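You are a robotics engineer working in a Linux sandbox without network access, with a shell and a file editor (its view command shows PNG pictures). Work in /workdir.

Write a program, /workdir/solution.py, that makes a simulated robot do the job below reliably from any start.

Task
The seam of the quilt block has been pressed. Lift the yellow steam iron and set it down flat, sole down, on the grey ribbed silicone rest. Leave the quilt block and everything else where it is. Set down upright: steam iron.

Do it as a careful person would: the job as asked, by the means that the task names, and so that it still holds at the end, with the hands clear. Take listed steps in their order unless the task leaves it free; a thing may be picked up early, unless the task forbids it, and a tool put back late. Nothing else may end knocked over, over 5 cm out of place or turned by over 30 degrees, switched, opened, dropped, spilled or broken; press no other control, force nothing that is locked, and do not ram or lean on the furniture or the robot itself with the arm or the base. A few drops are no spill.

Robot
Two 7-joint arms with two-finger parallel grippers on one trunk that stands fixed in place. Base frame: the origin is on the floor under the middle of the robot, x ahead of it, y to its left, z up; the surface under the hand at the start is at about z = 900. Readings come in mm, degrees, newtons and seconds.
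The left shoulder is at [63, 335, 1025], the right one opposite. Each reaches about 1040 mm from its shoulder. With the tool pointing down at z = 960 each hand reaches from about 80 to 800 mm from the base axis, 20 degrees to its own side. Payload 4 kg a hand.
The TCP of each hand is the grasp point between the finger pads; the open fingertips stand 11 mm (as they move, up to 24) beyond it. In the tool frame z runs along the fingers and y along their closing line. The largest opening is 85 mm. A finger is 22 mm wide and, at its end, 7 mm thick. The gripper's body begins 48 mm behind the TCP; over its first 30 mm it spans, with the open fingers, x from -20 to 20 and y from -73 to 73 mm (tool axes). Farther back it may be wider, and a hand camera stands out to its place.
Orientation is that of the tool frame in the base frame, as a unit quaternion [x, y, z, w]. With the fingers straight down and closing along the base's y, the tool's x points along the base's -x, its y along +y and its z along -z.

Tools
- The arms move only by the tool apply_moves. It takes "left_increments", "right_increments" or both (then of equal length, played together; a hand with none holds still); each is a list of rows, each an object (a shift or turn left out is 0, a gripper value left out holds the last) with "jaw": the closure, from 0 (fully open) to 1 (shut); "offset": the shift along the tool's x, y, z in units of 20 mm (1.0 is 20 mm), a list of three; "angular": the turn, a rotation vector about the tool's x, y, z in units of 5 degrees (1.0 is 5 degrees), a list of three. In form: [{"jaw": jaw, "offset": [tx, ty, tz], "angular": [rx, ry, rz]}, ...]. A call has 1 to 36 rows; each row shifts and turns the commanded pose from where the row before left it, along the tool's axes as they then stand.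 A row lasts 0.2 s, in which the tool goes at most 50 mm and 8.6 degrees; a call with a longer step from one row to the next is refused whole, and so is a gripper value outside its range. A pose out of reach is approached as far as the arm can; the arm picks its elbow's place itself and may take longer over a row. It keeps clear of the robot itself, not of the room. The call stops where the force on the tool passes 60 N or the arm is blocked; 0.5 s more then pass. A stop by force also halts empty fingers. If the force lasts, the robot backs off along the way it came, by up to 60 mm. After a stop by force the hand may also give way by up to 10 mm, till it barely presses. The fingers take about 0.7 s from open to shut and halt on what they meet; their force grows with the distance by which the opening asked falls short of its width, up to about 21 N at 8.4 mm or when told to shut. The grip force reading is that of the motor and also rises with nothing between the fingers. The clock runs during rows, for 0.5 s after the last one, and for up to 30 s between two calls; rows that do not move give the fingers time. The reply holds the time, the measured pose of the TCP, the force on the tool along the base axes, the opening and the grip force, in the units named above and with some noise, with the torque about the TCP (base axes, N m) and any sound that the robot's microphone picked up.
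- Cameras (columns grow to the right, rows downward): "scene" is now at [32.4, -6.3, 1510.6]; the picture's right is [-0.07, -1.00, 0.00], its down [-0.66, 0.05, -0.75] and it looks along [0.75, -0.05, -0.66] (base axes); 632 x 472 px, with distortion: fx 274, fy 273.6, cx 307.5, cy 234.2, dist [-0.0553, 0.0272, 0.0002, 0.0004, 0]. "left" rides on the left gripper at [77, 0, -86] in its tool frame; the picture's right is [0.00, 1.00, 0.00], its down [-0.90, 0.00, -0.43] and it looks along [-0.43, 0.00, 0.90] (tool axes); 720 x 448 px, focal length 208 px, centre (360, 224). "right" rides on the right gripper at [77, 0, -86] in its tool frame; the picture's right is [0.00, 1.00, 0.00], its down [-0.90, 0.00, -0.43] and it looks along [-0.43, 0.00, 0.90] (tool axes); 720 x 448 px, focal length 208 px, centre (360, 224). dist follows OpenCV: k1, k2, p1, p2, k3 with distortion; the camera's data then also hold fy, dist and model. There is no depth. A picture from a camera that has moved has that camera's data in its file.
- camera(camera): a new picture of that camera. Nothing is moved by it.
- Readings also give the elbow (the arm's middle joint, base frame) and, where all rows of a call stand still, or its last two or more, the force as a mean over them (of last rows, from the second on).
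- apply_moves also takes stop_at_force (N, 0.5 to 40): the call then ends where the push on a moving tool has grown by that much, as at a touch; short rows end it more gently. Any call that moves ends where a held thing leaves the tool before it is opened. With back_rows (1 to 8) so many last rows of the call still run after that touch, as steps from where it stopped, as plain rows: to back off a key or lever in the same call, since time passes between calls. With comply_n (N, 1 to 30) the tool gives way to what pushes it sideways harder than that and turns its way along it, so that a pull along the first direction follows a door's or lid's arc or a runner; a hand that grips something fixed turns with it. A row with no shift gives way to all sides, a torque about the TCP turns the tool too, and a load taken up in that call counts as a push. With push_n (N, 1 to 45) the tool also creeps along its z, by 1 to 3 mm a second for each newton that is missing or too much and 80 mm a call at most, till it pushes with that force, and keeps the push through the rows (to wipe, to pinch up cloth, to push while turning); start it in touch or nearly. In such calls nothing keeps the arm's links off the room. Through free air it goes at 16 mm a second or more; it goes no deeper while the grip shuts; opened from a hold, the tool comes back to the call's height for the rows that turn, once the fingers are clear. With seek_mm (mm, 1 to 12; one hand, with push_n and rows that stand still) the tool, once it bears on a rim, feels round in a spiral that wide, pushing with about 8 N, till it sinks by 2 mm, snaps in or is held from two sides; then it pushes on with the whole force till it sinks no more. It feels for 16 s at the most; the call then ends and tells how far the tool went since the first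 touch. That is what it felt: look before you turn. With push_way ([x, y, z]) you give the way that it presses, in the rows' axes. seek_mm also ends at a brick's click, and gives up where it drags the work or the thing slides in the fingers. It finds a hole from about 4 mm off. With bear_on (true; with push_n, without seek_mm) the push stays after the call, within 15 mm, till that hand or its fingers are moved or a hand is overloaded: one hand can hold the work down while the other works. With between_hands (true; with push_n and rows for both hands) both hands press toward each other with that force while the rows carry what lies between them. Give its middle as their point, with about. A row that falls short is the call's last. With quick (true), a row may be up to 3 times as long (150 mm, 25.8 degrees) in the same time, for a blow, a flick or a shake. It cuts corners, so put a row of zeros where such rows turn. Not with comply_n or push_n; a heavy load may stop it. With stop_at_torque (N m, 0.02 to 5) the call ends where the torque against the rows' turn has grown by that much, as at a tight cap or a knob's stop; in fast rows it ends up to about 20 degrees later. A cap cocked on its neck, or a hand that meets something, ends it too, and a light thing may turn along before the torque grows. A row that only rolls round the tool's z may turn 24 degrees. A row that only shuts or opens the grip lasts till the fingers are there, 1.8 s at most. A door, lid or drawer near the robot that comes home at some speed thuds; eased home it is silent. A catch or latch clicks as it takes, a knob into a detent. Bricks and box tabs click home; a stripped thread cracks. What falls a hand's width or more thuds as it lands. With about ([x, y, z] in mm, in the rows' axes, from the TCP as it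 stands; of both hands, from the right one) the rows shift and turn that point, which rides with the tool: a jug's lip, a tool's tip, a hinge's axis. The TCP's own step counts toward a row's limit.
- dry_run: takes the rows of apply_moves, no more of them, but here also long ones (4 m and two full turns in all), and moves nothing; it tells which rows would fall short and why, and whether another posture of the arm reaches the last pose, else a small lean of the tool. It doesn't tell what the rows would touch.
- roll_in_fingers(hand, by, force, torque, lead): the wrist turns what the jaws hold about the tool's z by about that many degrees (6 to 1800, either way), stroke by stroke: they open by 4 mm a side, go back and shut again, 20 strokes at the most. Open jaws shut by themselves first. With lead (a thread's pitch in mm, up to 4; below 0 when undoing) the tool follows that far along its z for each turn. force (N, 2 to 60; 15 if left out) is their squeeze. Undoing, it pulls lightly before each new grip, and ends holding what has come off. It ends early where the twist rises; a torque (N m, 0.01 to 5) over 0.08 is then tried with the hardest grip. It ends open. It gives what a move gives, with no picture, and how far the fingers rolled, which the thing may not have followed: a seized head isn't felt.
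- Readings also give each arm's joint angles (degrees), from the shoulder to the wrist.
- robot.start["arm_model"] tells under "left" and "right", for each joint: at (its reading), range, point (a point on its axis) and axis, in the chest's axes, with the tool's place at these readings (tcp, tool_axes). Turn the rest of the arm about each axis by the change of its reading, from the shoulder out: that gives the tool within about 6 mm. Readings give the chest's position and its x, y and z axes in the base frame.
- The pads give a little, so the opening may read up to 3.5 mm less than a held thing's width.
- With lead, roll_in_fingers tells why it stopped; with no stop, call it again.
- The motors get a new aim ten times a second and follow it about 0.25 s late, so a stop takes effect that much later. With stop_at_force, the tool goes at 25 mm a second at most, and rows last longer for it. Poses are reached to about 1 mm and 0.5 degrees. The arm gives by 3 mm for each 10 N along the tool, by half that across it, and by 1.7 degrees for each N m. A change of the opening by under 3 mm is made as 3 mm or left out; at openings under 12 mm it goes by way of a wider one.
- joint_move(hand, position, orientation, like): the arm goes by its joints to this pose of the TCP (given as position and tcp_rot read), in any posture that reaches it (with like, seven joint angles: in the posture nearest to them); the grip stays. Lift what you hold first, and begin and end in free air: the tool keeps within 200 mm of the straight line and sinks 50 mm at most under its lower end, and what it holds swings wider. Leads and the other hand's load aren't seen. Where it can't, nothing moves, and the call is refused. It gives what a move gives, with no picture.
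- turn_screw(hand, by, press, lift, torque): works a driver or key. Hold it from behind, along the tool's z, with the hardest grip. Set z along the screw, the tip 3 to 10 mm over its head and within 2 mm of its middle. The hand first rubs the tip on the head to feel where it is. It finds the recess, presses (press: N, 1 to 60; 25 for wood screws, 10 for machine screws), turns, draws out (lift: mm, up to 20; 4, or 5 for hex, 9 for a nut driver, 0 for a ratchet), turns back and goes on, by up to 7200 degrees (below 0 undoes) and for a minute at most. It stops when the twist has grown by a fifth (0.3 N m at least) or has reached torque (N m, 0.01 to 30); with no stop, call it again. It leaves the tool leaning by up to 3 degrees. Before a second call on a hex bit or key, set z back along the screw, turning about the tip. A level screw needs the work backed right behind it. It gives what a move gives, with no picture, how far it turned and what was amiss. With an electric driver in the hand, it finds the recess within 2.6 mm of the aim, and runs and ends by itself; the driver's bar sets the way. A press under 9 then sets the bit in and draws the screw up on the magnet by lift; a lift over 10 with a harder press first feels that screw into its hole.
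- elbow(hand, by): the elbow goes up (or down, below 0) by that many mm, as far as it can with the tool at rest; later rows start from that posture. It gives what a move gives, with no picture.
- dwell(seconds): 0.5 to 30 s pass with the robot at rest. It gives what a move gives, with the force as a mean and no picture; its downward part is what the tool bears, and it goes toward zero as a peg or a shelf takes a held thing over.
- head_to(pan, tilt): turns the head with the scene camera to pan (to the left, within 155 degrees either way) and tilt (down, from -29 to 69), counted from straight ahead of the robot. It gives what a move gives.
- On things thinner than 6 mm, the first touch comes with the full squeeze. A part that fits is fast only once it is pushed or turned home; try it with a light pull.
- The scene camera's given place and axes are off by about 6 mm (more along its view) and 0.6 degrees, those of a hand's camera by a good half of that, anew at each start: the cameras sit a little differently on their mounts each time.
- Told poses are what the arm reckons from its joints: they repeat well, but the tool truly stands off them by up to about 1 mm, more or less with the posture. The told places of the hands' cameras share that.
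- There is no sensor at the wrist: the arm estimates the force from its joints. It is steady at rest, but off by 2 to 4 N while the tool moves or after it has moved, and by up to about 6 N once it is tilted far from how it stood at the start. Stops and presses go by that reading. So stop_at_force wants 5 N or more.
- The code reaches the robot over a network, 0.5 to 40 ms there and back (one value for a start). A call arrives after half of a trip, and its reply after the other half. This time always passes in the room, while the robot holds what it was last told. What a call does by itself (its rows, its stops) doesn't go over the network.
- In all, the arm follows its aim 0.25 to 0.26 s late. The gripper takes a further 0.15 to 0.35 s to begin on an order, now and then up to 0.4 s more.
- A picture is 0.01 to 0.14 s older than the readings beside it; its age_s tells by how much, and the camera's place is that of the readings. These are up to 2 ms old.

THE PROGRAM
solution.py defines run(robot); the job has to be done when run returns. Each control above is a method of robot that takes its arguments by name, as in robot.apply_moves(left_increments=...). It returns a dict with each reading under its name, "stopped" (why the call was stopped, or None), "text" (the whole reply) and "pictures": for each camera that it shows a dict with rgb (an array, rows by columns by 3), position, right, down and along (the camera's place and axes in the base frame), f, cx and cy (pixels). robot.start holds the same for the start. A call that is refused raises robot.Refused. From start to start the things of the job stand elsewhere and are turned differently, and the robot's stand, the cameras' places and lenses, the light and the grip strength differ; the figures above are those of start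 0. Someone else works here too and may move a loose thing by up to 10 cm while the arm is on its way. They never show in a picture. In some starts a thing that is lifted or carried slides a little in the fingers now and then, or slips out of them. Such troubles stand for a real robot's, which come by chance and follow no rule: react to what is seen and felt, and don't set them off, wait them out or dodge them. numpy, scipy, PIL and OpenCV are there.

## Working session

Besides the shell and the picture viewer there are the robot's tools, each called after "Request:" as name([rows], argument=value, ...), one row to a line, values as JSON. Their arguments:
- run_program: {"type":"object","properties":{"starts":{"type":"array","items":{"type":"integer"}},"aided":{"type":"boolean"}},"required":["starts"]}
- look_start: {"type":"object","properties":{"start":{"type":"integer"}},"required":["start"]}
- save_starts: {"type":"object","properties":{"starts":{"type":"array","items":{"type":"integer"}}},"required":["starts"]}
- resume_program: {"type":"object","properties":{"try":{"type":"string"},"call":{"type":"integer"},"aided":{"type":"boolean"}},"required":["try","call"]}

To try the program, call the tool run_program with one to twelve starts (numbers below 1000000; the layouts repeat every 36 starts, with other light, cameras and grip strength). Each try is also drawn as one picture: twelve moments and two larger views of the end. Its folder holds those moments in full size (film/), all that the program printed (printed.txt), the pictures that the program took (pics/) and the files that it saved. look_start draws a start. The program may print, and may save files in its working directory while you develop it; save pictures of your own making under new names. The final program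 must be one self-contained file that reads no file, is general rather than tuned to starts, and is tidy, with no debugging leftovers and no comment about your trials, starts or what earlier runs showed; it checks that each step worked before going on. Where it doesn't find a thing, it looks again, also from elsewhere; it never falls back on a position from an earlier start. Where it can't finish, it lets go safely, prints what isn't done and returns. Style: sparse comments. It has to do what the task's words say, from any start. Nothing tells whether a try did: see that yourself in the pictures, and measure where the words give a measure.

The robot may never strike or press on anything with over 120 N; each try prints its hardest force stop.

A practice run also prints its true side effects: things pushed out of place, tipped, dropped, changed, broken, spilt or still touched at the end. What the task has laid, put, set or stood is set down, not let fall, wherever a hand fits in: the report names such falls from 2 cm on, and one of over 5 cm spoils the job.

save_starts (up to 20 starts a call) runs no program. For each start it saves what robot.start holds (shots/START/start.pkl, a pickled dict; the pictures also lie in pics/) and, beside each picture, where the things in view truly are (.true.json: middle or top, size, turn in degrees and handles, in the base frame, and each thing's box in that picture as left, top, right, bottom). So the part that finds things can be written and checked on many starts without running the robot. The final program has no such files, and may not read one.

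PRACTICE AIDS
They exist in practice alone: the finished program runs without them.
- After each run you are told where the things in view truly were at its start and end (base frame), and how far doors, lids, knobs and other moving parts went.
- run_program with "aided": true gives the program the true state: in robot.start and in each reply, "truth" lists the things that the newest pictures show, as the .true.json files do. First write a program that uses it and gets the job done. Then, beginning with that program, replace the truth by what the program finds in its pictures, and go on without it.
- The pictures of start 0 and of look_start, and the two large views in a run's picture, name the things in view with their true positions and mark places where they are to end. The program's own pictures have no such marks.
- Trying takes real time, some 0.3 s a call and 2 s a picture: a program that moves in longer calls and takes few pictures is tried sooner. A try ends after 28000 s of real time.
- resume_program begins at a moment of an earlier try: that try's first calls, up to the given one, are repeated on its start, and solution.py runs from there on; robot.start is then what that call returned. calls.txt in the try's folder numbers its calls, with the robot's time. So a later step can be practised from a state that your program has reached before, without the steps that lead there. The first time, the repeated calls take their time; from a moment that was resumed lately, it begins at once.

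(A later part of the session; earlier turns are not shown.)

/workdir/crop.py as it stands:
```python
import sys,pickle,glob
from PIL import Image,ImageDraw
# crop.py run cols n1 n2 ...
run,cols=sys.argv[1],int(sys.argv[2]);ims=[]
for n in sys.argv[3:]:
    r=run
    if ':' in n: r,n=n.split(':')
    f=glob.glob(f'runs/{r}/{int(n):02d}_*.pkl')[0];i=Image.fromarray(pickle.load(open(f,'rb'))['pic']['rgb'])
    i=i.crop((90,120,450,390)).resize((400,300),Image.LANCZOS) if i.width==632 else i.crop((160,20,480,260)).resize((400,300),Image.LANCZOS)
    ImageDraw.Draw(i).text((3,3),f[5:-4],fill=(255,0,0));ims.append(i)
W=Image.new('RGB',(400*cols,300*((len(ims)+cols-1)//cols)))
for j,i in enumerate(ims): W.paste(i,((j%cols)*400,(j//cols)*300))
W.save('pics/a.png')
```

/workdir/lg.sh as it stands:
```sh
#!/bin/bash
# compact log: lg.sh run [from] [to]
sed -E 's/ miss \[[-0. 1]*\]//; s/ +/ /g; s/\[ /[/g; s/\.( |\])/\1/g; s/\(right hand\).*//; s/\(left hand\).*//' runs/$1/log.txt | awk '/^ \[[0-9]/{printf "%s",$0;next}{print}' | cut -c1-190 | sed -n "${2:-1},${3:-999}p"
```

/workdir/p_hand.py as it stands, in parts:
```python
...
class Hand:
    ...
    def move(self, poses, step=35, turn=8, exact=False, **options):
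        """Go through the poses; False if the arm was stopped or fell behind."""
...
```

```bash
cd /workdir && for s in 61 71; do echo == $s; ./lg.sh 020_start$s | cut -c1-150 | sed -n '5,200p' | grep -v -e 'align'; done
```

```text
== 61
 [1 scene] fit [19 52 21 41] 133 [0 -0 0.7]
found rest [348 212 -111] resterr [1.3 1.8 -0.1]
 [2 scene]found iron [783 -105 1055 52 1 0] ironerr [2 -3 3.2 0.3 0.5 0.1] tilt 0
 move left 17.4 [446 383 1150 -111 45 -15] F [3.1, -0.1, -0.4] w 85.2 [595 112 22] 
 move right 21.1 [752 -144 1138 52 29 0] F [0.3, -0.8, 2.5] w 85.2 [711 84 35] 
 [3 right] sight True [782 -105 1053 52 0 0] ironerr [1.7 -2.2 1.4 0.3 0.1 0.2] tilt 0
 move right 22.6 [764 -127 1103 52 29 0] F [0.7, 1.4, 2.6] w 85.2 [706 79 36] 
 move right 25.8 [783 -106 1049 52 29 0] F [1.8, 0.6, 1.5] w 85.2 [702 73 37] 
 [4 right] sight True [781 -107 1054 52 1 0] ironerr [-0.3 -2.1 1.6 0.3 1.1 0.2] tilt 0
 move right 31.3 [708 -106 1067 52 29 -0] miss [3 -2 -4 0 -0 -0] F [0.6, -0.4, -9.7] w 33.6 [646 65 33] 
 move right 39.1 [509 -231 1070 -60 13 -0] miss [-0 1 2 0 1 -0] F [-1.1, -0.5, -15.1] w 33.6 [560 78 22] 
 move right 42.4 [517 -265 1070 -98 -12 -0] miss [-0 -0 2 0 0 -0] F [1.8, -0.7, -15.3] w 33.6 [563 79 23] 
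 [5 scene] [6 right] held True (array([518., -264., 1060., -97., -11., 6]), array([-1., -1., 10])) ironerr [0.9 0.4 0 0.3 -0.3 -0.7] tilt 13
 fit [37 104 36 82] 259 [-1.4 0.5 0.2 -0.1 0.7 -1.5]
 rest [351 215 -111] resterr [3.5 4.6 -0.3]
 level -27.0 -25.6
 move right 45.4 [517 -265 1070 -98 -39 -1] F [1.1, 2.2, -12.9] w 33.6 [526 79 22] 
 [9 scene] [10 right] held True (array([518., -261., 1065., -96., -15., 6]), array([2., -1., 6])) ironerr [-0 0.6 0.3 0.5 -0.4 -1.1] tilt 16
 level -27.0 -2.8
 aim [360 241 1038 -111 -24 -7] short 0.0
 move right 54.5 [518 145 1058 -98 -25 -6] miss [1 0 5 -0 -0 0] F [0.6, 0.0, -14.2] w 33.6 [624 60 31] 
 move right 59.6 [361 242 1060 -96 -25 -6] miss [0 1 7 -0 -0 0] F [2.9, 0.9, -12.9] w 33.6 [606 56 30] 
 [11 scene] [12 right] held True (array([362., 244., 1055., -96., 1., 4]), array([2., -2., 5])) ironerr [0.4 0.9 1.6 0.3 -0.4 1.3] tilt 4
 fit [3 12 4 0] 40 [1.2 -0 -0.1 0.9 -0.2 -0.3]
 lies 9 2 resterr [51.5 -25.4 -23.3]
 move right 64.1 [518 182 1061 -98 -24 -6] F [0.2, 1.1, -12.7] w 33.6 [649 64 33] 
 [15 scene] [16 right] held True (array([520., 183., 1051., -98., 2., 3]), array([2., -3., 9])) ironerr [-0.3 1.2 1.6 -0.5 2 0.8] tilt 3
 fit [39 90 28 3] 172 [-0.8 0.1 0.5 -0.7 0.1 -0.5]
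 fit [40 100 38 3] 186 [-0.8 0.1 0.4 -0.7 0.2 -0.6]
 fit [40 100 38 3] 186 [-0.8 0.1 0.4 -0.7 0.2 -0.6]
 rest None 
 [19 scene] fit [20 52 20 3] 96 [0 0 0.7]
 [20 scene] fit [20 52 11 3] 87 [0 0 1.2]
 [21 scene] fit [21 52 20 3] 96 [-0 -0 0.8]
 [22 scene] fit [21 52 20 3] 96 [0 0 0.7]
 [23 left] fit [20 48 17 0] 88 [0 0 -0.1]
 move right 75.8 [518 182 1058 -98 -25 -6] miss [-0 0 68 -0 -0 0] F [0.5, -0.4, -9.8] w 34.1 [646 63 33] stopped in row 6 
down None
 move right 80.6 [506 150 1128 -98 -25 -6] miss [2 -1 -0 -0 -0 -0] F [1.7, 1.5, 1.9] w 85.2 [657 72 31] 
== 71
 [1 scene] fit [21 52 21 39] 136 [0 -0 1.7]
found rest [454 179 -76] resterr [12.6 -4.9 -0.6]
 [2 scene]found iron [884 -114 1066 52 1 1] ironerr [-3.8 -9 14.4 0.1 0.7 1.1] tilt 0
 move left 15.7 [471 473 1150 -75 45 -15] F [-0.1, 0.3, 0.5] w 85.2 [561 96 21] 
 move right 20.8 [823 -128 1139 52 30 27] F [0.7, -1.7, -0.6] w 85.2 [690 58 37] 
 [3 right] sight True [879 -105 1051 52 0 1] ironerr [0.1 0.5 -1.4 0.2 0.3 0.5] tilt 0
 move right 22.5 [842 -113 1093 52 29 27] F [1.8, -1.3, -0.4] w 85.2 [690 55 38] 
 move right 25.4 [879 -104 1047 52 29 27] F [2.7, -1.9, -0.6] w 85.2 [706 55 40] 
 [4 right] sight True [879 -104 1053 52 -1 0] ironerr [0.2 1 1.3 0.4 -0.8 0.4] tilt 0
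 move right 33.5 [745 -104 1070 52 29 26] F [2.1, 1.0, -15.6] w 34.4 [600 39 32] 
 move right 41.7 [511 -271 1072 -66 11 27] miss [0 -1 4 0 0 0] F [2.3, 0.9, -14.1] w 34.4 [657 113 27] 
 move right 44.7 [519 -264 1070 -98 -12 27] miss [1 -1 2 0 -1 0] F [-0.1, 1.1, -15.4] w 35.6 [662 113 28] 
 [5 scene] [6 right] held True (array([523., -269., 1077., -107., -15., -4]), array([-2., -6., -7])) ironerr [-0.7 0.6 -0.7 -1.2 -0.5 -0.9] tilt 15
 fit [42 104 42 78] 269 [-0 -0.4 -0.8 -0.6 -0.2 -0.7]
 rest [441 184 -76] resterr [-0.1 0.5 -0.6]
 level -27.0 -31.5
 move right 48.5 [518 -263 1066 -98 -42 26] miss [-1 1 -4 -0 0 -0] F [-0.3, 0.7, -13.7] w 33.2 [602 102 26] 
 [9 scene] [10 right] held True (array([521., -274., 1073., -108., -11., -14]), array([-8., -8., -7])) ironerr [-0.9 1.5 1.5 -2.7 -1.7 0.5] tilt 18
 level -27.0 3.8
 aim [424 221 1024 -73 -31 42] short 72.0
 move left 50.1 [459 477 1149 -76 45 -15] F [0.1, -0.5, -0.6] w 85.2 [558 97 21] 
 move right 58.7 [518 77 1040 -98 -31 42] F [0.9, 0.7, -13.7] w 32.8 [685 101 34] 
 move right 63.0 [369 174 1040 -73 -31 42] F [1.3, 0.8, -12.8] w 32.8 [695 107 34] 
 [11 scene] [12 right] held True (array([379., 168., 1047., -75., -0., -2]), array([-9., -8., -7])) ironerr [-0.2 1.3 0.6 -0.5 -0.3 -0.4] tilt 1
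 fit [19 60 18 0] 118 [0.7 -0.4 0.4 -0.9 -0.3 -3.3]
 lies 2 2 resterr [-0.1 0.5 -0.6]
 aim [424 221 1024 -74 -30 43] short 75.0
 move right 64.7 [365 176 1040 -74 -31 43] F [0.7, 1.6, -13.6] w 32.8 [695 108 34] 
 move right 67.0 [364 175 1026 -74 -30 43] miss [-0 -1 35 -0 0 -0] F [-0.4, 2.5, -7.8] w 32.8 [690 106 34] stopped in row 9 
down [-1 1 1 -0 0 -1]
 move right 71.7 [377 119 1074 -74 -30 43] F [1.4, 2.2, 0.2] w 85.2 [686 112 32] 
 move right 76.2 [195 -128 1150 -38 -15 37] miss [-295 -120 0 -88 -37 14] F [1.7, 1.4, 0.4] w 85.2 [562 121 17] 
 move right 80.0 [98 -366 1148 -370 -4 33] miss [-383 -291 -2 -450 -38 14] F [2.0, 0.9, -0.9] w 85.2 [413 121 1] 
 move right 87.9 [216 -366 1150 -173 4 30] F [0.0, 0.9, 0.3] w 85.2 [474 111 8] 
 move right 90.2 [201 -271 1150 -137 7 29] miss [130 -8 -0 -83 -12 4] F [1.9, -0.1, -0.3] w 85.2 [477 111 8] 
 [15 scene]found iron [368 158 1038 -75 0 -6] ironerr [7.4 6.6 8.2 -0.4 0.2 0.7] tilt 6
 move right 101.1 [202 -272 1150 -137 7 29] miss [239 73 0 -47 -5 2] F [1.7, -0.8, -0.2] w 85.2 [478 112 8] 
 move right 102.0 [200 -272 1150 -136 7 29] miss [236 71 0 -47 -5 2] F [1.1, 0.3, 1.0] w 85.2 [477 112 8] 
 move right 103.0 [197 -273 1150 -135 7 29] miss [235 73 -0 -47 -5 2] F [0.3, 0.4, 0.4] w 85.2 [476 112 8] 
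 move left 105.8 [347 204 1121 -76 29 -6] F [0.6, -1.0, 1.0] w 85.2 [426 72 10] 
 [16 left] sight True [362 164 1031 -75 -1 -6] ironerr [0.6 0.8 1.6 -0.2 -1.4 0.7] tilt 6
 move left 107.3 [350 190 1080 -75 28 -6] F [-0.4, 0.4, -0.4] w 85.2 [398 63 11] 
 move left 110.3 [362 164 1027 -75 28 -6] F [-0.1, -0.1, -0.3] w 85.2 [362 50 12] 
 [17 left] sight True [361 165 1031 -76 1 -5] ironerr [-1.2 0.8 1.5 -0.6 0.7 1.2] tilt 6
 move left 113.8 [362 164 1049 -75 28 -6] F [0.0, 0.0, -15.1] w 33.5 [379 54 12] 
 [18 scene] [19 left] held True (array([362., 164., 1052., -75., -0., -6]), array([1., -1., -3])) ironerr [-1.3 0.8 0.5 -0.3 0.7 -0.1] tilt 5
 fit [6 13 0 0] 24 [0 -0 0 -0 0 0]
 fit [1 1 0 9] 33 [-2.4 -0.5 0.3 1.4 -0.3 -0.4]
 fit [0 18 0 4] 29 [0 -0 0 0 0 0]
 rest None 
 [22 scene] fit [2 0 0 0] 4 [-0 0 -0]
 [23 scene] fit [0 8 0 0] 8 [-0 -0 -0]
 [24 scene] fit [0 0 0 0] 0 [0 0 0]
 [25 scene] fit [0 0 0 2] 2 [-0 -0 0]
 [26 right] fit [1 9 0 1] 18 [-0 0 -0.2]
 move left 126.0 [362 165 1028 -75 28 -6] miss [-0 1 37 -0 0 0] F [-0.1, 0.8, -12.7] w 33.5 [363 50 12] stopped in row 11 
down None
 move left 129.3 [345 198 1098 -75 28 -6] F [1.6, 0.0, -1.1] w 84.8 [407 67 10] 
```

View /workdir/runs/020_start61/film.png

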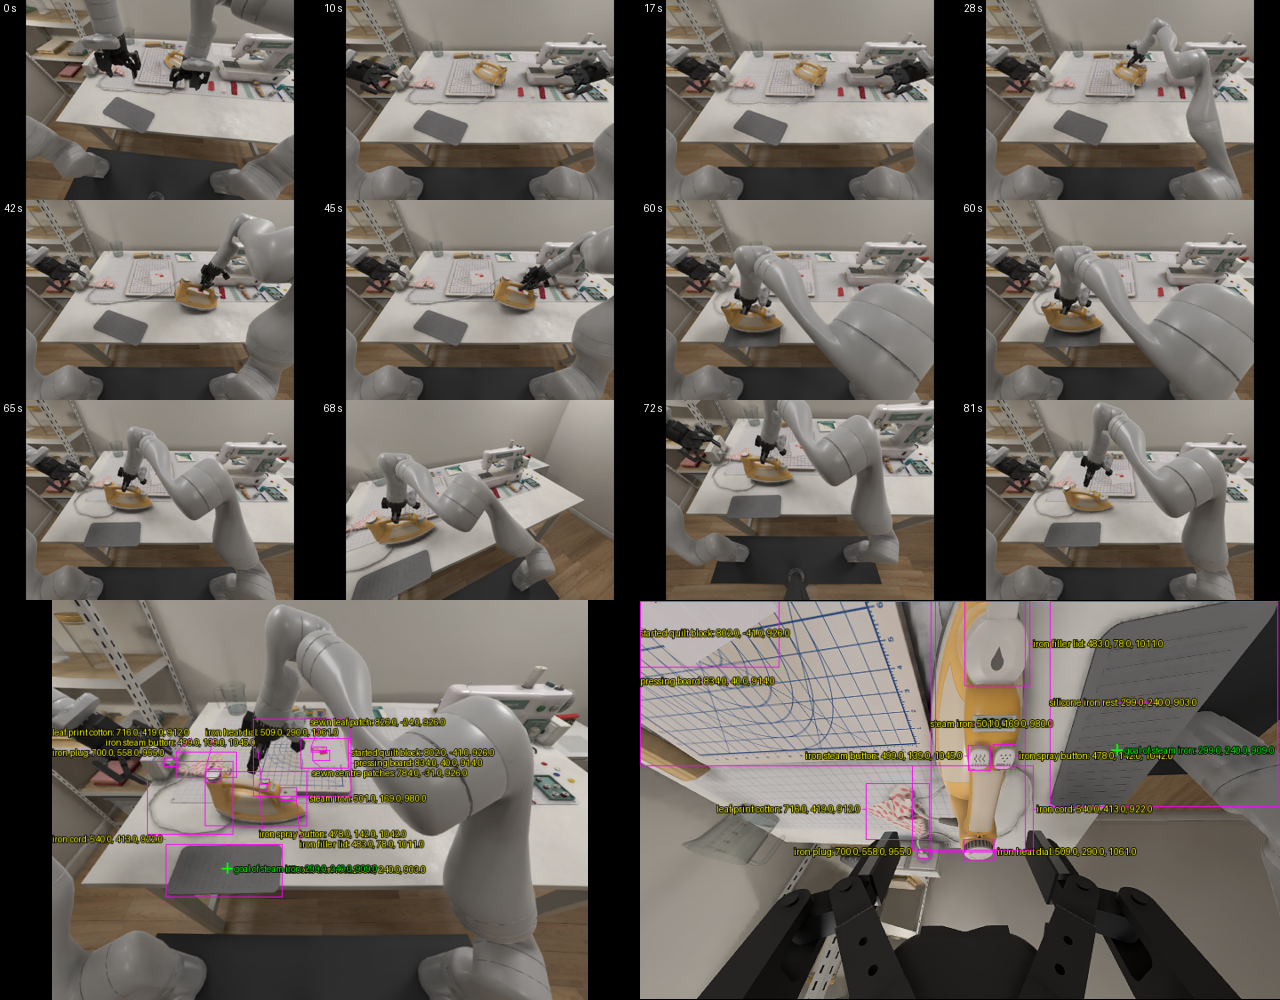

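```bash
cd /workdir && for s in 44 62 36; do echo == $s; ./lg.sh 020_start$s | cut -c1-140 | sed -n '13,200p' | grep -v -e 'align' -e '^ fit' -e views | grep -v -E 'w 8[45]' | head -62; done
```

```text
== 44
 [4 right] sight True [876 -107 1052 53 -0 1] ironerr [-3 1.3 -0.4 0.6 -0.4 0.6] tilt 0
 move right 40.6 [740 -107 1067 52 30 23] miss [0 1 -2 -0 0 0] F [3.0, -0.9, -2.3] w 34.3 [607 41 33] 
 move right 48.4 [518 -270 1065 -72 7 23] miss [-1 -1 -3 0 0 0] F [-0.2, -0.3, -10.3] w 34.3 [663 112 28] 
 move right 50.6 [540 -265 1072 -98 -12 23] miss [-3 0 4 0 0 0] F [-0.9, -0.2, -1.0] w 0.0 [675 112 29] stopped in row 9 
 [5 scene]found iron [515 -259 1023 -97 -1 1] ironerr [3.3 -3.4 -3.3 -0.8 -0.6 0.6] tilt 0
 [6 left] sight True [519 -256 1025 -96 -0 -0] ironerr [-0.1 0 -1.5 -0.4 -0.2 -0.1] tilt 0
 [7 left] sight True [519 -255 1025 -96 -1 1] ironerr [-1 -0.1 -0.8 0 -0.6 0.6] tilt 0
 move left 83.3 [518 -257 1042 -96 29 -26] miss [-3 -1 -3 -0 -0 0] F [-1.0, 0.0, -13.0] w 34.3 [617 39 34] 
 [8 scene] [9 left] held True (array([517., -256., 1044., -96., -2., 1]), array([1., 2., -2])) ironerr [-0.8 -0.2 -0.9 -1 -0.7 -0.4] tilt 2
 rest [418 325 -99] resterr [0 -1.7 -0.9]
 level 31.3 -0.0
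 aim [424 355 1030 -98 31 -27] short 0.0
 move right 87.0 [422 -228 1128 80 37 16] miss [-41 -262 -22 -1 -8 1] F [-5.6, -8.5, 0.3] w 83.2 [437 69 14] stopped in row 12 
 move right 88.7 [443 -138 1146 78 41 15] miss [-21 -173 -4 -3 -4 -0] F [-1.0, -27.3, -4.6] w 86.4 [448 59 16] 
 move right 89.6 [443 -138 1152 78 41 15] miss [-21 -172 2 -3 -4 0] F [-1.0, -28.1, -3.1] w 86.4 [451 60 15] 
 move left 90.3 [489 -176 1032 -99 33 -19] miss [-55 -330 -13 -1 1 7] F [1.7, 29.1, 6.8] w 35.1 [557 38 30] 
 move left 92.1 [491 -180 1031 -98 34 -21] miss [2 -4 40 0 1 -1] F [0.2, 1.0, -3.2] w 35.1 [551 36 30] stopped in row 7 
down None
 [12 scene]found iron [487 -183 1025 -97 -1 -0] ironerr [3.2 -4.7 -1.1 -0.2 -1 -0 ] tilt 0
 [13 left] sight True [492 -180 1027 -97 0 0] ironerr [0.4 -0.4 0.6 0.3 0.2 0.4] tilt 0
 [14 left] sight True [492 -179 1026 -97 1 1] ironerr [-1 -0.1 -0.5 0.1 1 0.6] tilt 0
 move left 126.5 [492 -180 1044 -96 30 1] F [-1.2, -0.6, -13.0] w 33.5 [648 69 33] 
 [15 scene] [16 left] held True (array([491., -178., 1050., -97., -1., -1]), array([2., 0., -6])) ironerr [-2.1 -0.2 2.9 -0.3 -0.9 -0.7] til
 rest [418 325 -99] resterr [0.4 -2.1 -0.9]
 level 30.4 0.0
 aim [423 353 1026 -98 30 1] short 0.0
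 move left 135.7 [542 269 1045 -98 30 1] miss [-0 1 4 0 -0 -0] F [1.3, -0.4, -11.9] w 33.5 [591 87 26] 
 move left 139.4 [422 354 1044 -98 30 1] miss [-1 1 3 -0 -1 -1] F [1.1, 0.7, -9.1] w 33.5 [512 87 19] 
 [19 scene] [20 left] held True (array([422., 354., 1043., -99., 1., -1]), array([-0., 0., 1])) ironerr [-1.8 -0.4 3.6 -1 -1.1 -0.7] tilt 1
 lies 6 6 resterr [5.4 -3.1 -1.9]
 aim [423 356 1033 -98 29 1] short 0.0
 move left 141.3 [423 356 1048 -98 29 2] F [0.9, 0.9, -13.0] w 33.5 [517 88 20] 
 move left 142.9 [424 355 1043 -98 29 1] miss [0 -1 52 0 -0 -0] F [0.9, -0.8, -5.8] w 33.5 [513 87 19] stopped in row 5 
down [0 -1 10 0 0 -0]
 [23 scene]found iron [418 352 1038 -99 -1 -3] ironerr [-0.9 3.1 1.7 -1.1 -0 0.3] tilt 4
 rest [412 329 -97] resterr [-1.3 0.5 -0.2]
check 8.5 0.3 [-1.4 -1.1 -3.3]
 [27 left] sight True [415 353 1036 -98 -1 -3] ironerr [-1.5 -0.3 -0.5 0.2 0.1 0.6] tilt 4
 [28 left] sight True [415 354 1037 -98 -1 -3] ironerr [-2.2 -0.1 0.6 0.1 -0.1 0.5] tilt 4
 move left 170.6 [416 352 1058 -98 -9 -3] miss [0 -0 3 -0 -0 -0] F [-1.0, 0.5, 5.7] w 34.3 [473 71 16] 
 [29 scene] [30 left] held True (array([417., 353., 1036., -100., -1., -2]), array([1., -0., 22])) ironerr [-2.7 0.4 -0.6 -0.8 0.4 0.6] tilt
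 rest [413 331 -97] resterr [-0.3 3 -0.4]
 level -8.1 0.0
 aim [416 361 1054 -95 -8 -1] short 0.0
 move left 174.4 [520 350 1074 -98 -8 -1] miss [103 -11 5 -3 0 -0] F [0.9, 0.3, 0.4] w 0.0 [572 81 23] stopped in row 9 
 [33 scene]found iron [518 362 1036 -86 1 3] ironerr [-0.4 4.2 1.6 -0.4 -0.4 0.2] tilt 3
 [34 left] sight True [513 362 1033 -85 1 3] ironerr [-1.8 -0.7 -0.9 0.7 -0.6 0.2] tilt 3
 [35 left] sight True [513 363 1032 -85 4 3] ironerr [-2.8 -0.3 -2.4 0.5 2.2 0.4] tilt 3
 move left 196.1 [514 362 1051 -85 3 3] F [-0.5, -0.8, -14.2] w 33.5 [575 83 23] 
 [36 scene] [37 left] held True (array([515., 364., 1059., -86., 1., 2]), array([1., -1., -8])) ironerr [-2.1 0.7 2.5 -1.3 -0.4 0.2] tilt 3
 rest [414 332 -97] resterr [0.6 4.1 -0.2]
 level 1.7 0.0
 aim [417 361 1024 -96 2 0] short 0.0
 move left 200.8 [422 361 1043 -96 1 -1] miss [5 -0 4 -0 -1 -1] F [4.7, 0.4, 3.1] w 34.3 [485 73 17] 
 [40 scene] [41 left] held True (array([423., 366., 1037., -98., -2., -3]), array([5., 0., 6])) ironerr [-1.6 0 1.2 -1.5 -1.1 0.2] tilt 4
 lies 1 0 resterr [0.6 4.1 -0.2]
 aim [417 358 1038 -96 2 2] short 0.0
 move left 202.5 [413 358 1046 -96 2 4] miss [-4 0 -7 -0 -0 1] F [-0.5, 1.1, -11.0] w 34.0 [499 78 17] 
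 move left 204.2 [412 357 1043 -96 3 4] miss [-2 -1 52 -0 0 -0] F [-3.7, -0.9, 0.2] w 34.0 [496 78 17] stopped in row 6 
down [-5 -1 5 -0 0 1]
 [44 scene]found iron [415 362 1036 -97 -1 -3] ironerr [-1.7 3.9 1 -1.4 0 0.8] tilt 3
 rest [411 330 -97] resterr [-2.1 1.7 0.4]
== 62
 [4 right] sight True [780 -58 1053 51 0 0] ironerr [-2.1 -2.5 0.9 -0.6 0.2 0.4] tilt 0
 move right 32.6 [691 -58 1070 52 28 0] miss [2 -1 -2 -0 0 0] F [2.5, -1.4, -1.2] w 33.6 [643 62 33] 
 move right 40.3 [508 -185 1066 -61 8 1] miss [0 -0 -2 0 0 0] F [-1.2, -0.2, -8.3] w 33.6 [582 82 24] 
 move right 43.5 [516 -217 1066 -98 -17 1] miss [0 1 -2 0 0 0] F [1.1, 0.6, -5.9] w 32.8 [558 77 23] 
 [5 scene] [6 right] held True (array([515., -206., 1035., -96., 4., 0]), array([12., 2., 31])) ironerr [-0.2 -1.8 -0.1 0.7 -0.1 -0.4] tilt 
 rest [377 259 -79] resterr [1.4 0.4 -0.1]
 level -20.7 0.0
 aim [374 278 1063 -81 -21 1] short 0.0
 move right 46.9 [516 -90 1083 -98 -21 0] miss [50 -316 5 -0 -0 -0] F [0.1, -0.4, 0.7] w 0.0 [577 74 25] stopped in row 11 
 [9 scene]found iron [491 -123 1044 -100 -1 -2] ironerr [1 -6.2 17.2 0.3 0 -1.2] tilt 1
 [10 right] sight True [495 -123 1028 -100 0 -1] ironerr [1 -2.3 1.3 -0.3 0.5 -0.6] tilt 1
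 [11 right] sight True [496 -123 1028 -100 -0 -1] ironerr [0.4 -1.3 1 0.2 0.2 -0.1] tilt 1
 move right 79.9 [495 -124 1047 -100 -26 -2] F [0.8, -1.5, -14.3] w 34.0 [505 62 22] 
 [12 scene] [13 right] held True (array([494., -123., 1050., -100., 1., -3]), array([1., 1., -3])) ironerr [0.8 -2.1 1.8 0.4 -1.2 -1.5] tilt
 rest [379 258 -79] resterr [2.8 -1.3 -0.1]
 level -27.0 0.0
 aim [373 287 1029 -80 -27 1] short 0.0
 move right 89.4 [420 273 1044 -90 -27 1] F [2.2, 0.1, -13.8] w 34.0 [662 66 34] 
 move right 91.0 [373 288 1044 -80 -27 1] F [0.4, -0.4, -12.9] w 34.0 [663 69 34] 
 [16 scene] [17 right] held True (array([371., 288., 1036., -81., -1., -2]), array([1., 2., 8])) ironerr [0.8 -1.5 0.2 0.3 -0.1 0.2] tilt 2
 lies 1 3 resterr [2.8 -2.3 -0.1]
 aim [374 287 1040 -79 -26 3] short 0.0
 move right 92.6 [373 284 1054 -78 -26 3] F [0.3, 1.0, -14.7] w 34.0 [675 74 34] 
 move right 95.2 [372 285 1040 -79 -26 3] miss [-1 1 49 -0 0 1] F [1.5, 1.1, -8.8] w 34.0 [671 73 34] stopped in row 10 
down [-1 -2 0 -0 -0 0]
 [20 scene]found iron [367 288 1042 -79 1 1] ironerr [-2.5 -3.9 9.8 -0.1 0.6 0.7] tilt 0
 rest [374 259 -79] resterr [-0.7 0.3 -0.2]
check 2.5 1.8 [0.1 0.5 0.6]
== 36
 [4 right] sight True [877 -107 1052 52 -0 1] ironerr [-3.2 0.1 0.3 0.4 -0.1 0.6] tilt 0
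 move right 31.9 [740 -107 1068 52 29 24] miss [-0 -0 -2 0 -0 -0] F [0.7, 0.8, -15.2] w 34.5 [604 40 33] 
 move right 39.8 [504 -274 1071 -72 7 25] miss [-0 -0 3 0 0 1] F [1.0, 0.7, -15.0] w 34.5 [659 113 27] 
 move right 42.9 [529 -265 1069 -98 -12 25] F [4.1, 0.6, -15.1] w 34.5 [670 112 29] 
 [5 scene] [6 right] held True (array([532., -272., 1078., -102., -9., -1]), array([-5., -4., -10])) ironerr [-1.6 -0.8 1.5 -0.8 -0.6 -0.9] 
 rest [492 39 -83] resterr [-1.1 2.9 -0.4]
 level -27.0 -25.3
 move right 45.7 [528 -263 1068 -98 -37 24] miss [-2 2 -1 -0 2 -1] F [2.7, 0.5, -14.9] w 34.5 [621 102 27] 
 [9 scene] [10 right] held True (array([529., -277., 1081., -102., -9., -2]), array([-11., -5., -15])) ironerr [-0.5 -1 3.7 -0.3 -0.7 -0.5] 
 level -27.0 -0.5
 aim [480 80 1018 -83 -27 26] short 0.0
 move right 48.6 [563 -263 1032 -98 -26 26] miss [17 -339 -1 -0 0 -0] F [1.3, 0.2, -14.0] w 34.5 [662 106 30] 
 move right 51.0 [564 -263 1016 -98 -27 26] miss [1 -0 25 0 -0 -0] F [0.9, 0.9, -11.0] w 34.5 [656 104 30] stopped in row 9 
down None
 [11 scene]found iron [573 -270 1018 -99 -1 -0] ironerr [-6.1 5.4 -7.8 0.4 -0.7 -0.3] tilt 0
 [12 scene]found iron [574 -270 1018 -99 -1 -0] ironerr [-6.1 6.1 -8.3 0.4 -0.7 -0.1] tilt 0
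 [13 scene]found iron [574 -270 1017 -99 -1 -0] ironerr [-5.8 6.2 -8.5 0.4 -0.7 -0.2] tilt 0
 [14 scene]found iron [574 -270 1018 -99 -1 -0] ironerr [-6 5.8 -8.4 0.3 -0.7 -0.4] tilt 0
 [15 right] sight True [566 -272 1024 -99 -1 -1] ironerr [-3.3 -1.8 -1.8 0.4 -1.3 -1 ] tilt 0
 [16 right] sight True [566 -272 1029 -99 -2 -0] ironerr [-2.6 -1.8 2.6 0.4 -1.7 -0.2] tilt 0
 move right 95.0 [567 -273 1047 -99 -14 -2] miss [0 -1 5 0 -0 -0] F [-2.3, 1.4, 4.6] w 34.0 [586 76 26] 
 [17 scene] [18 right] held True (array([567., -267., 1025., -98., -1., -0]), array([5., 1., 22])) ironerr [-3 -1.2 -1.1 -0.1 -0.9 -0.3] til
 rest [490 41 -83] resterr [-2.6 5 -0.4]
 level -12.7 -0.0
 aim [487 66 1054 -84 -13 -1] short 0.0
 move right 104.2 [513 72 1063 -87 -13 -1] miss [-0 2 -6 0 -0 0] F [1.9, 0.1, -13.3] w 31.2 [661 83 31] 
 move right 105.8 [486 68 1065 -84 -13 -1] miss [-1 1 -4 0 -0 1] F [0.4, 0.6, -14.7] w 30.8 [645 81 30] 
 [21 scene] [22 right] held True (array([484., 72., 1033., -84., 1., -0]), array([5., 2., 32])) ironerr [-3.4 -2 -0.6 -0.2 -0.4 -0.7] tilt 1
 lies 3 0 resterr [-0.6 1 -0.4]
 aim [487 67 1064 -83 -13 -0] short 0.0
 move right 108.3 [487 67 1083 -83 -13 -1] miss [-0 0 4 -0 -0 -0] F [-0.3, 1.3, 1.9] w 0.0 [652 84 30] stopped in row 1 
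 [25 scene]found iron [497 64 1023 -83 -0 -0] ironerr [-4.9 10.5 -9 -0.2 -0.4 -0.2] tilt 0
 rest [494 42 -83] resterr [2.9 1.5 -0.3]
check 12.8 -1.1 [0.3 0.1 0.8]
```

```bash
cd /workdir && ls runs/020_start44/*.pkl | xargs -n1 basename | tr '\n' ' ' | cut -c1-900; python crop.py 020_start44 3 5 12 15 19 23 24 33 44 29
```

```text
01_scene.pkl 02_scene.pkl 03_right.pkl 04_right.pkl 05_scene.pkl 06_left.pkl 07_left.pkl 08_scene.pkl 09_left.pkl 10_scene.pkl 11_right.pkl 12_scene.pkl 13_left.pkl 14_left.pkl 15_scene.pkl 16_left.pkl 17_scene.pkl 18_right.pkl 19_scene.pkl 20_left.pkl 21_scene.pkl 22_right.pkl 23_scene.pkl 24_scene.pkl 25_left.pkl 26_right.pkl 27_left.pkl 28_left.pkl 29_scene.pkl 30_left.pkl 31_scene.pkl 32_right.pkl 33_scene.pkl 34_left.pkl 35_left.pkl 36_scene.pkl 37_left.pkl 38_scene.pkl 39_right.pkl 40_scene.pkl 41_left.pkl 42_scene.pkl 43_right.pkl 44_scene.pkl 45_scene.pkl 46_left.pkl 47_right.pkl 48_left.pkl 49_left.pkl 50_scene.pkl 51_left.pkl 52_scene.pkl 53_right.pkl 54_scene.pkl 55_left.pkl 56_scene.pkl 57_right.pkl 58_scene.pkl 59_scene.pkl 60_left.pkl 61_right.pkl 62_left.pkl 63_left.pkl 64_scene.pkl 65_left.pkl 66_scene.pkl 67_right.pkl 68_scene.pkl 69_left.pkl 70_scene.pkl 71_right.pkl 72
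```

View /workdir/pics/a.png

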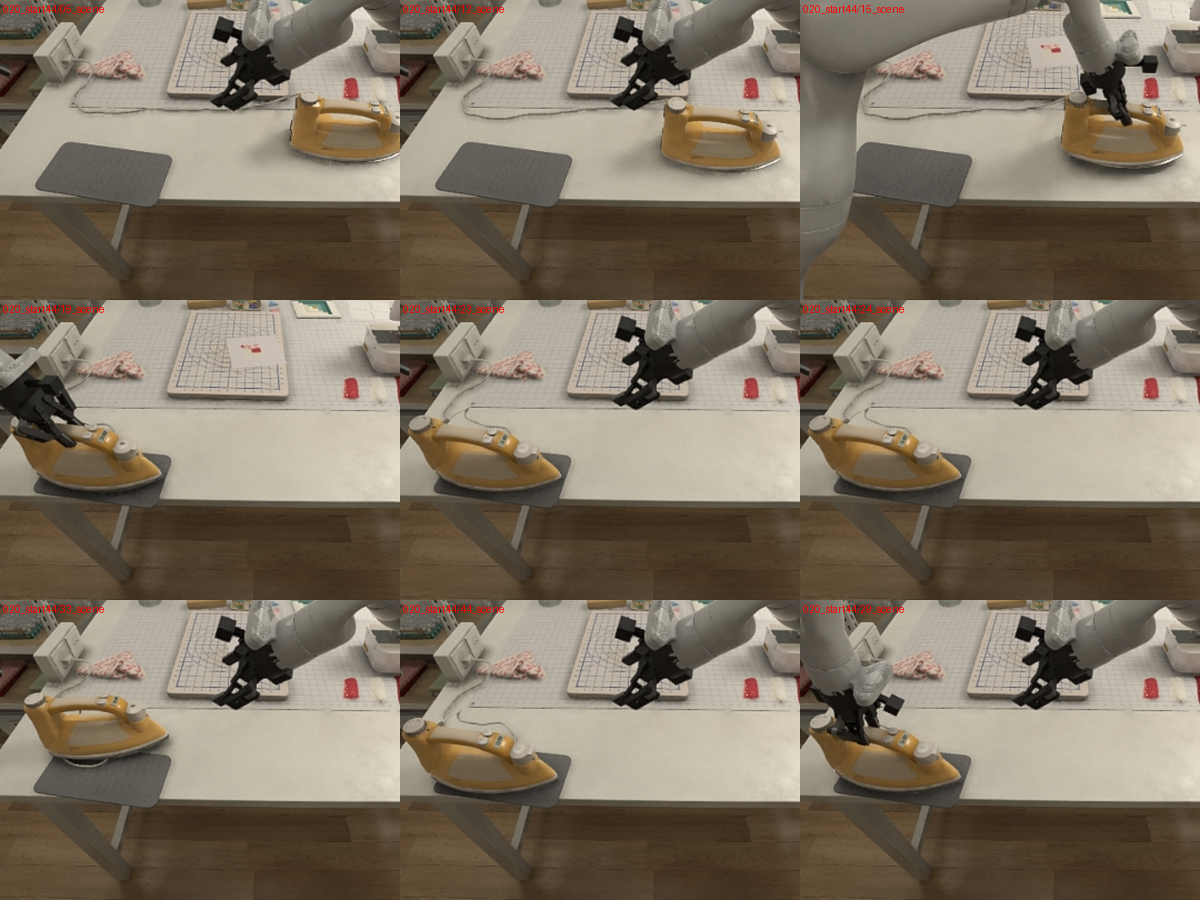

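```bash
cd /workdir && cat > ends.py <<'E'
import sys,pickle,glob
from PIL import Image,ImageDraw
ims=[]
for r in sys.argv[1:]:
    fs=sorted(glob.glob(f'runs/{r}/*_scene.pkl'),key=lambda f:int(f.split('/')[-1].split('_')[0]))
    i=Image.fromarray(pickle.load(open(fs[-1],'rb'))['pic']['rgb']).crop((30,110,390,380)).resize((432,324),Image.LANCZOS)
    ImageDraw.Draw(i).text((3,3),r,fill=(255,0,0));ims.append(i)
cols=3
W=Image.new('RGB',(432*cols,324*((len(ims)+cols-1)//cols)))
for j,i in enumerate(ims): W.paste(i,((j%cols)*432,(j//cols)*324))
W.save('pics/a.png')
E
python ends.py 019_start31 019_start6 019_start9 020_start46 020_start55 020_start62 020_start36 019_start13 020_start41
```

```text
(no output)
```

View /workdir/pics/a.png

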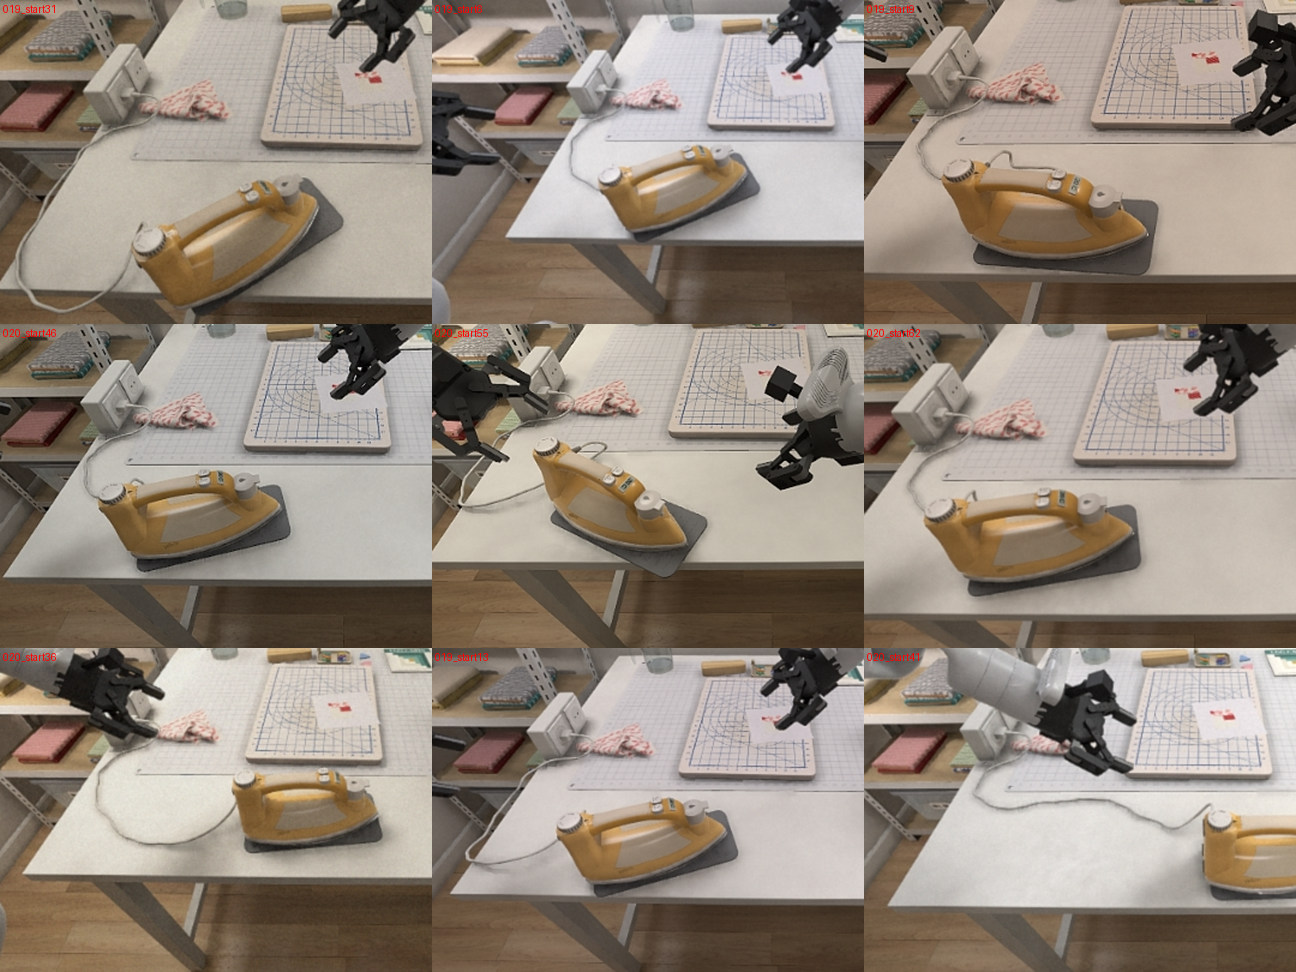

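```bash
cd /workdir && cat > ends2.py <<'E'
import sys,pickle,glob
from PIL import Image,ImageDraw
ims=[]
for r in sys.argv[1:]:
  for c in('left','right'):
    fs=sorted(glob.glob(f'runs/{r}/*_{c}.pkl'),key=lambda f:int(f.split('/')[-1].split('_')[0]))
    i=Image.fromarray(pickle.load(open(fs[-1],'rb'))['pic']['rgb']).crop((190,10,530,265)).resize((400,300),Image.LANCZOS)
    ImageDraw.Draw(i).text((3,3),r,fill=(255,0,0));ims.append(i)
cols=4
W=Image.new('RGB',(400*cols,300*((len(ims)+cols-1)//cols)))
for j,i in enumerate(ims): W.paste(i,((j%cols)*400,(j//cols)*300))
W.save('pics/a.png')
E
python ends2.py 019_start6 019_start9 020_start46 020_start62 020_start55 020_start44
```

```text
(no output)
```

View /workdir/pics/a.png

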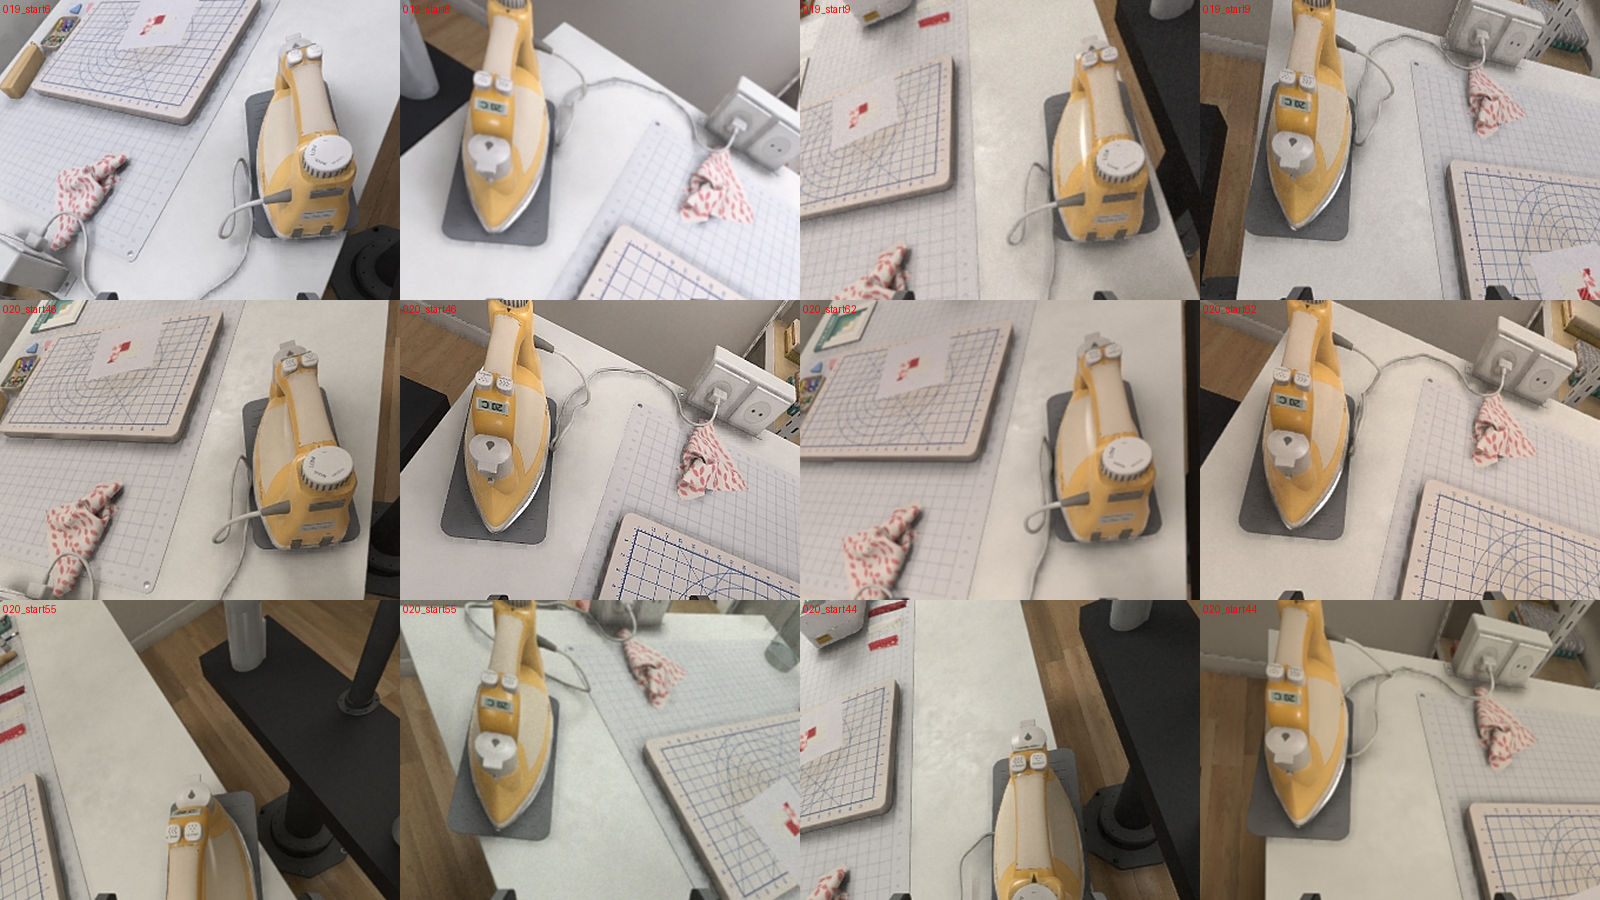

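```bash
cd /workdir && grep -n "48.6" runs/020_start36/log.txt | cut -c1-400; sed -n 18,28p runs/020_start36/calls.txt | cut -c1-300; echo; grep -n "76.2\|80.0" runs/020_start71/log.txt | cut -c1-300; grep -n -E "7[16]\.[0-9]|80\.0" runs/020_start71/calls.txt | cut -c1-300; ls runs/020_start36 runs/020_start36/pics | grep -v -e pkl -e png | tr '\n' ' ' | cut -c1-400
```

```text
37:  move right 48.6 [ 563. -263. 1032.  -98.  -26.   26.] miss [  17. -339.   -1.   -0.    0.   -0.] F [1.3, 0.2, -14.0] w 34.5 [662. 106.  30.] 
18 43.0 s camera
19 43.4 s camera
20 43.5 s camera
21 45.7 s apply_moves
22 45.8 s camera
23 45.8 s camera
24 48.6 s apply_moves
25 51.0 s apply_moves
26 53.2 s apply_moves
27 54.1 s apply_moves
28 55.0 s apply_moves

54:  move right 76.2 [ 195. -128. 1150.  -38.  -15.   37.] miss [-295. -120.    0.  -88.  -37.   14.] F [1.7, 1.4, 0.4] w 85.2 [562. 121.  17.] 
55:  move right 80.0 [  98. -366. 1148. -370.   -4.   33.] miss [-383. -291.   -2. -450.  -38.   14.] F [2.0, 0.9, -0.9] w 85.2 [413. 121.   1.] 
34:34 71.7 s apply_moves
35:35 76.2 s apply_moves
36:36 80.0 s apply_moves
runs/020_start36: calls.txt film log.txt pics printed.txt solution.py  runs/020_start36/pics: 000_left.json 000_right.json 000_scene.json 005_scene.json 007_scene.json 011_right.json 014_right.json 022_scene.json 023_right.json 024_scene.json 025_left.json 027_scene.json 028_right.json 039_scene.json 048_scene.json 057_scene.json 066_scene.json 069_right.json 073_right.json 077_scene.json 078_righ
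```

View /workdir/runs/020_start71/film.png

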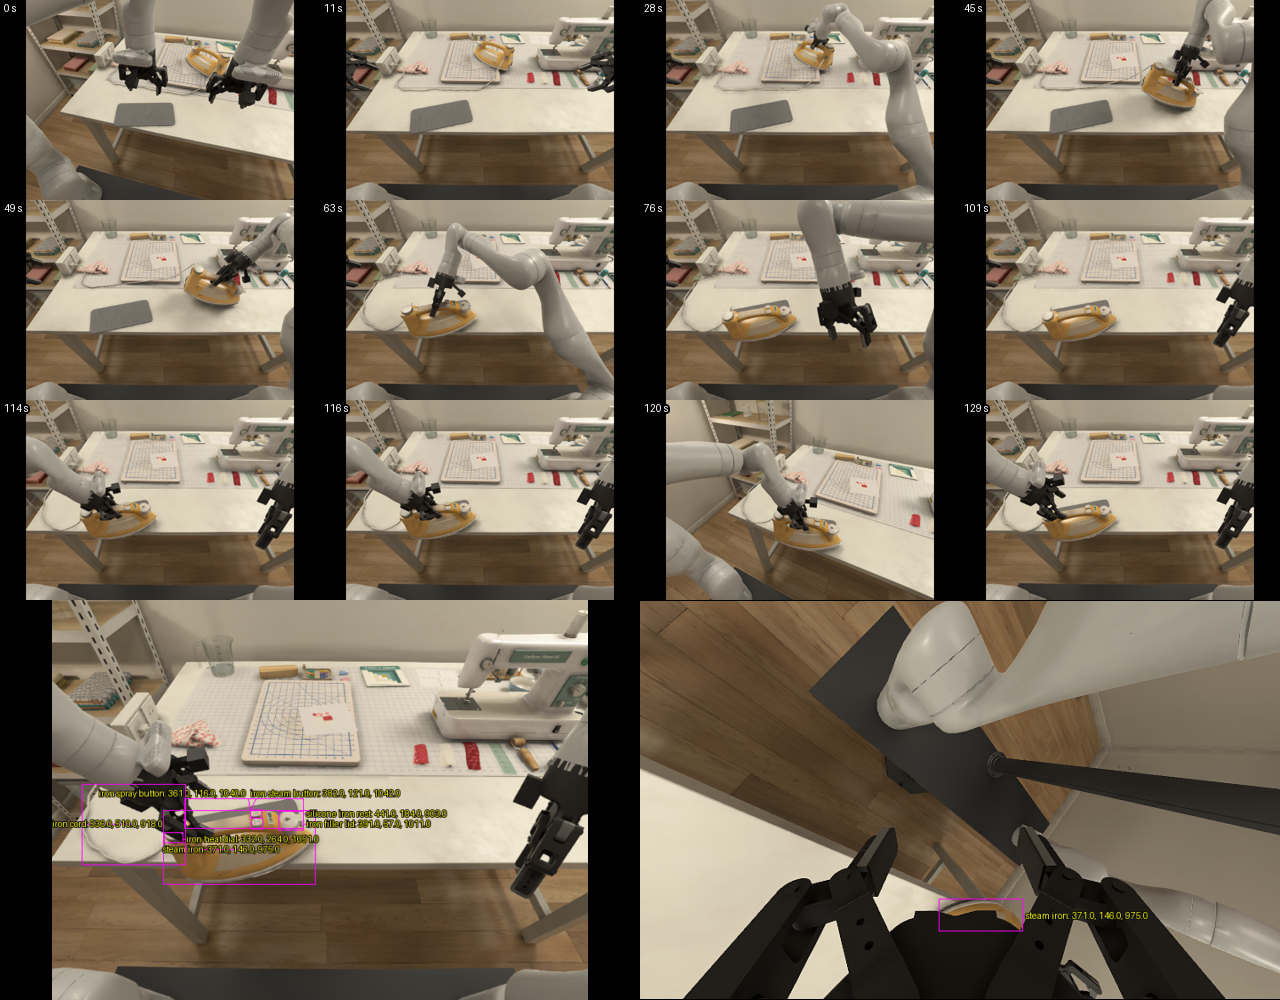

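```bash
cd /workdir && cat p_vision.py p_hand.py > solution.py && cat >> solution.py <<'E'
def log(*a): print(*a)
def run(robot):
    r=dict(robot.dwell(seconds=0.5))
    h=Hand.__new__(Hand);h.robot,h.readings,h.side,h.sign,h.loaded=robot,r,'right',1,True
    h.shoulder=np.array([63,-335,1025.])
    pose=h.pose();hover=np.array([480,80,1033,-83,-27,26.])
    way=[np.r_[pose[:2], z, pose[3], hover[4:]] for z in (max(pose[2], hover[2]), hover[2])]
    way+=[np.r_[600, y, hover[2], -98, hover[4:]] for y in (pose[1], hover[1] + 20)]
    h.move(way+[hover],step=15,turn=5)
    print(r['text'][:900])
E
```

```text
(no output)
```

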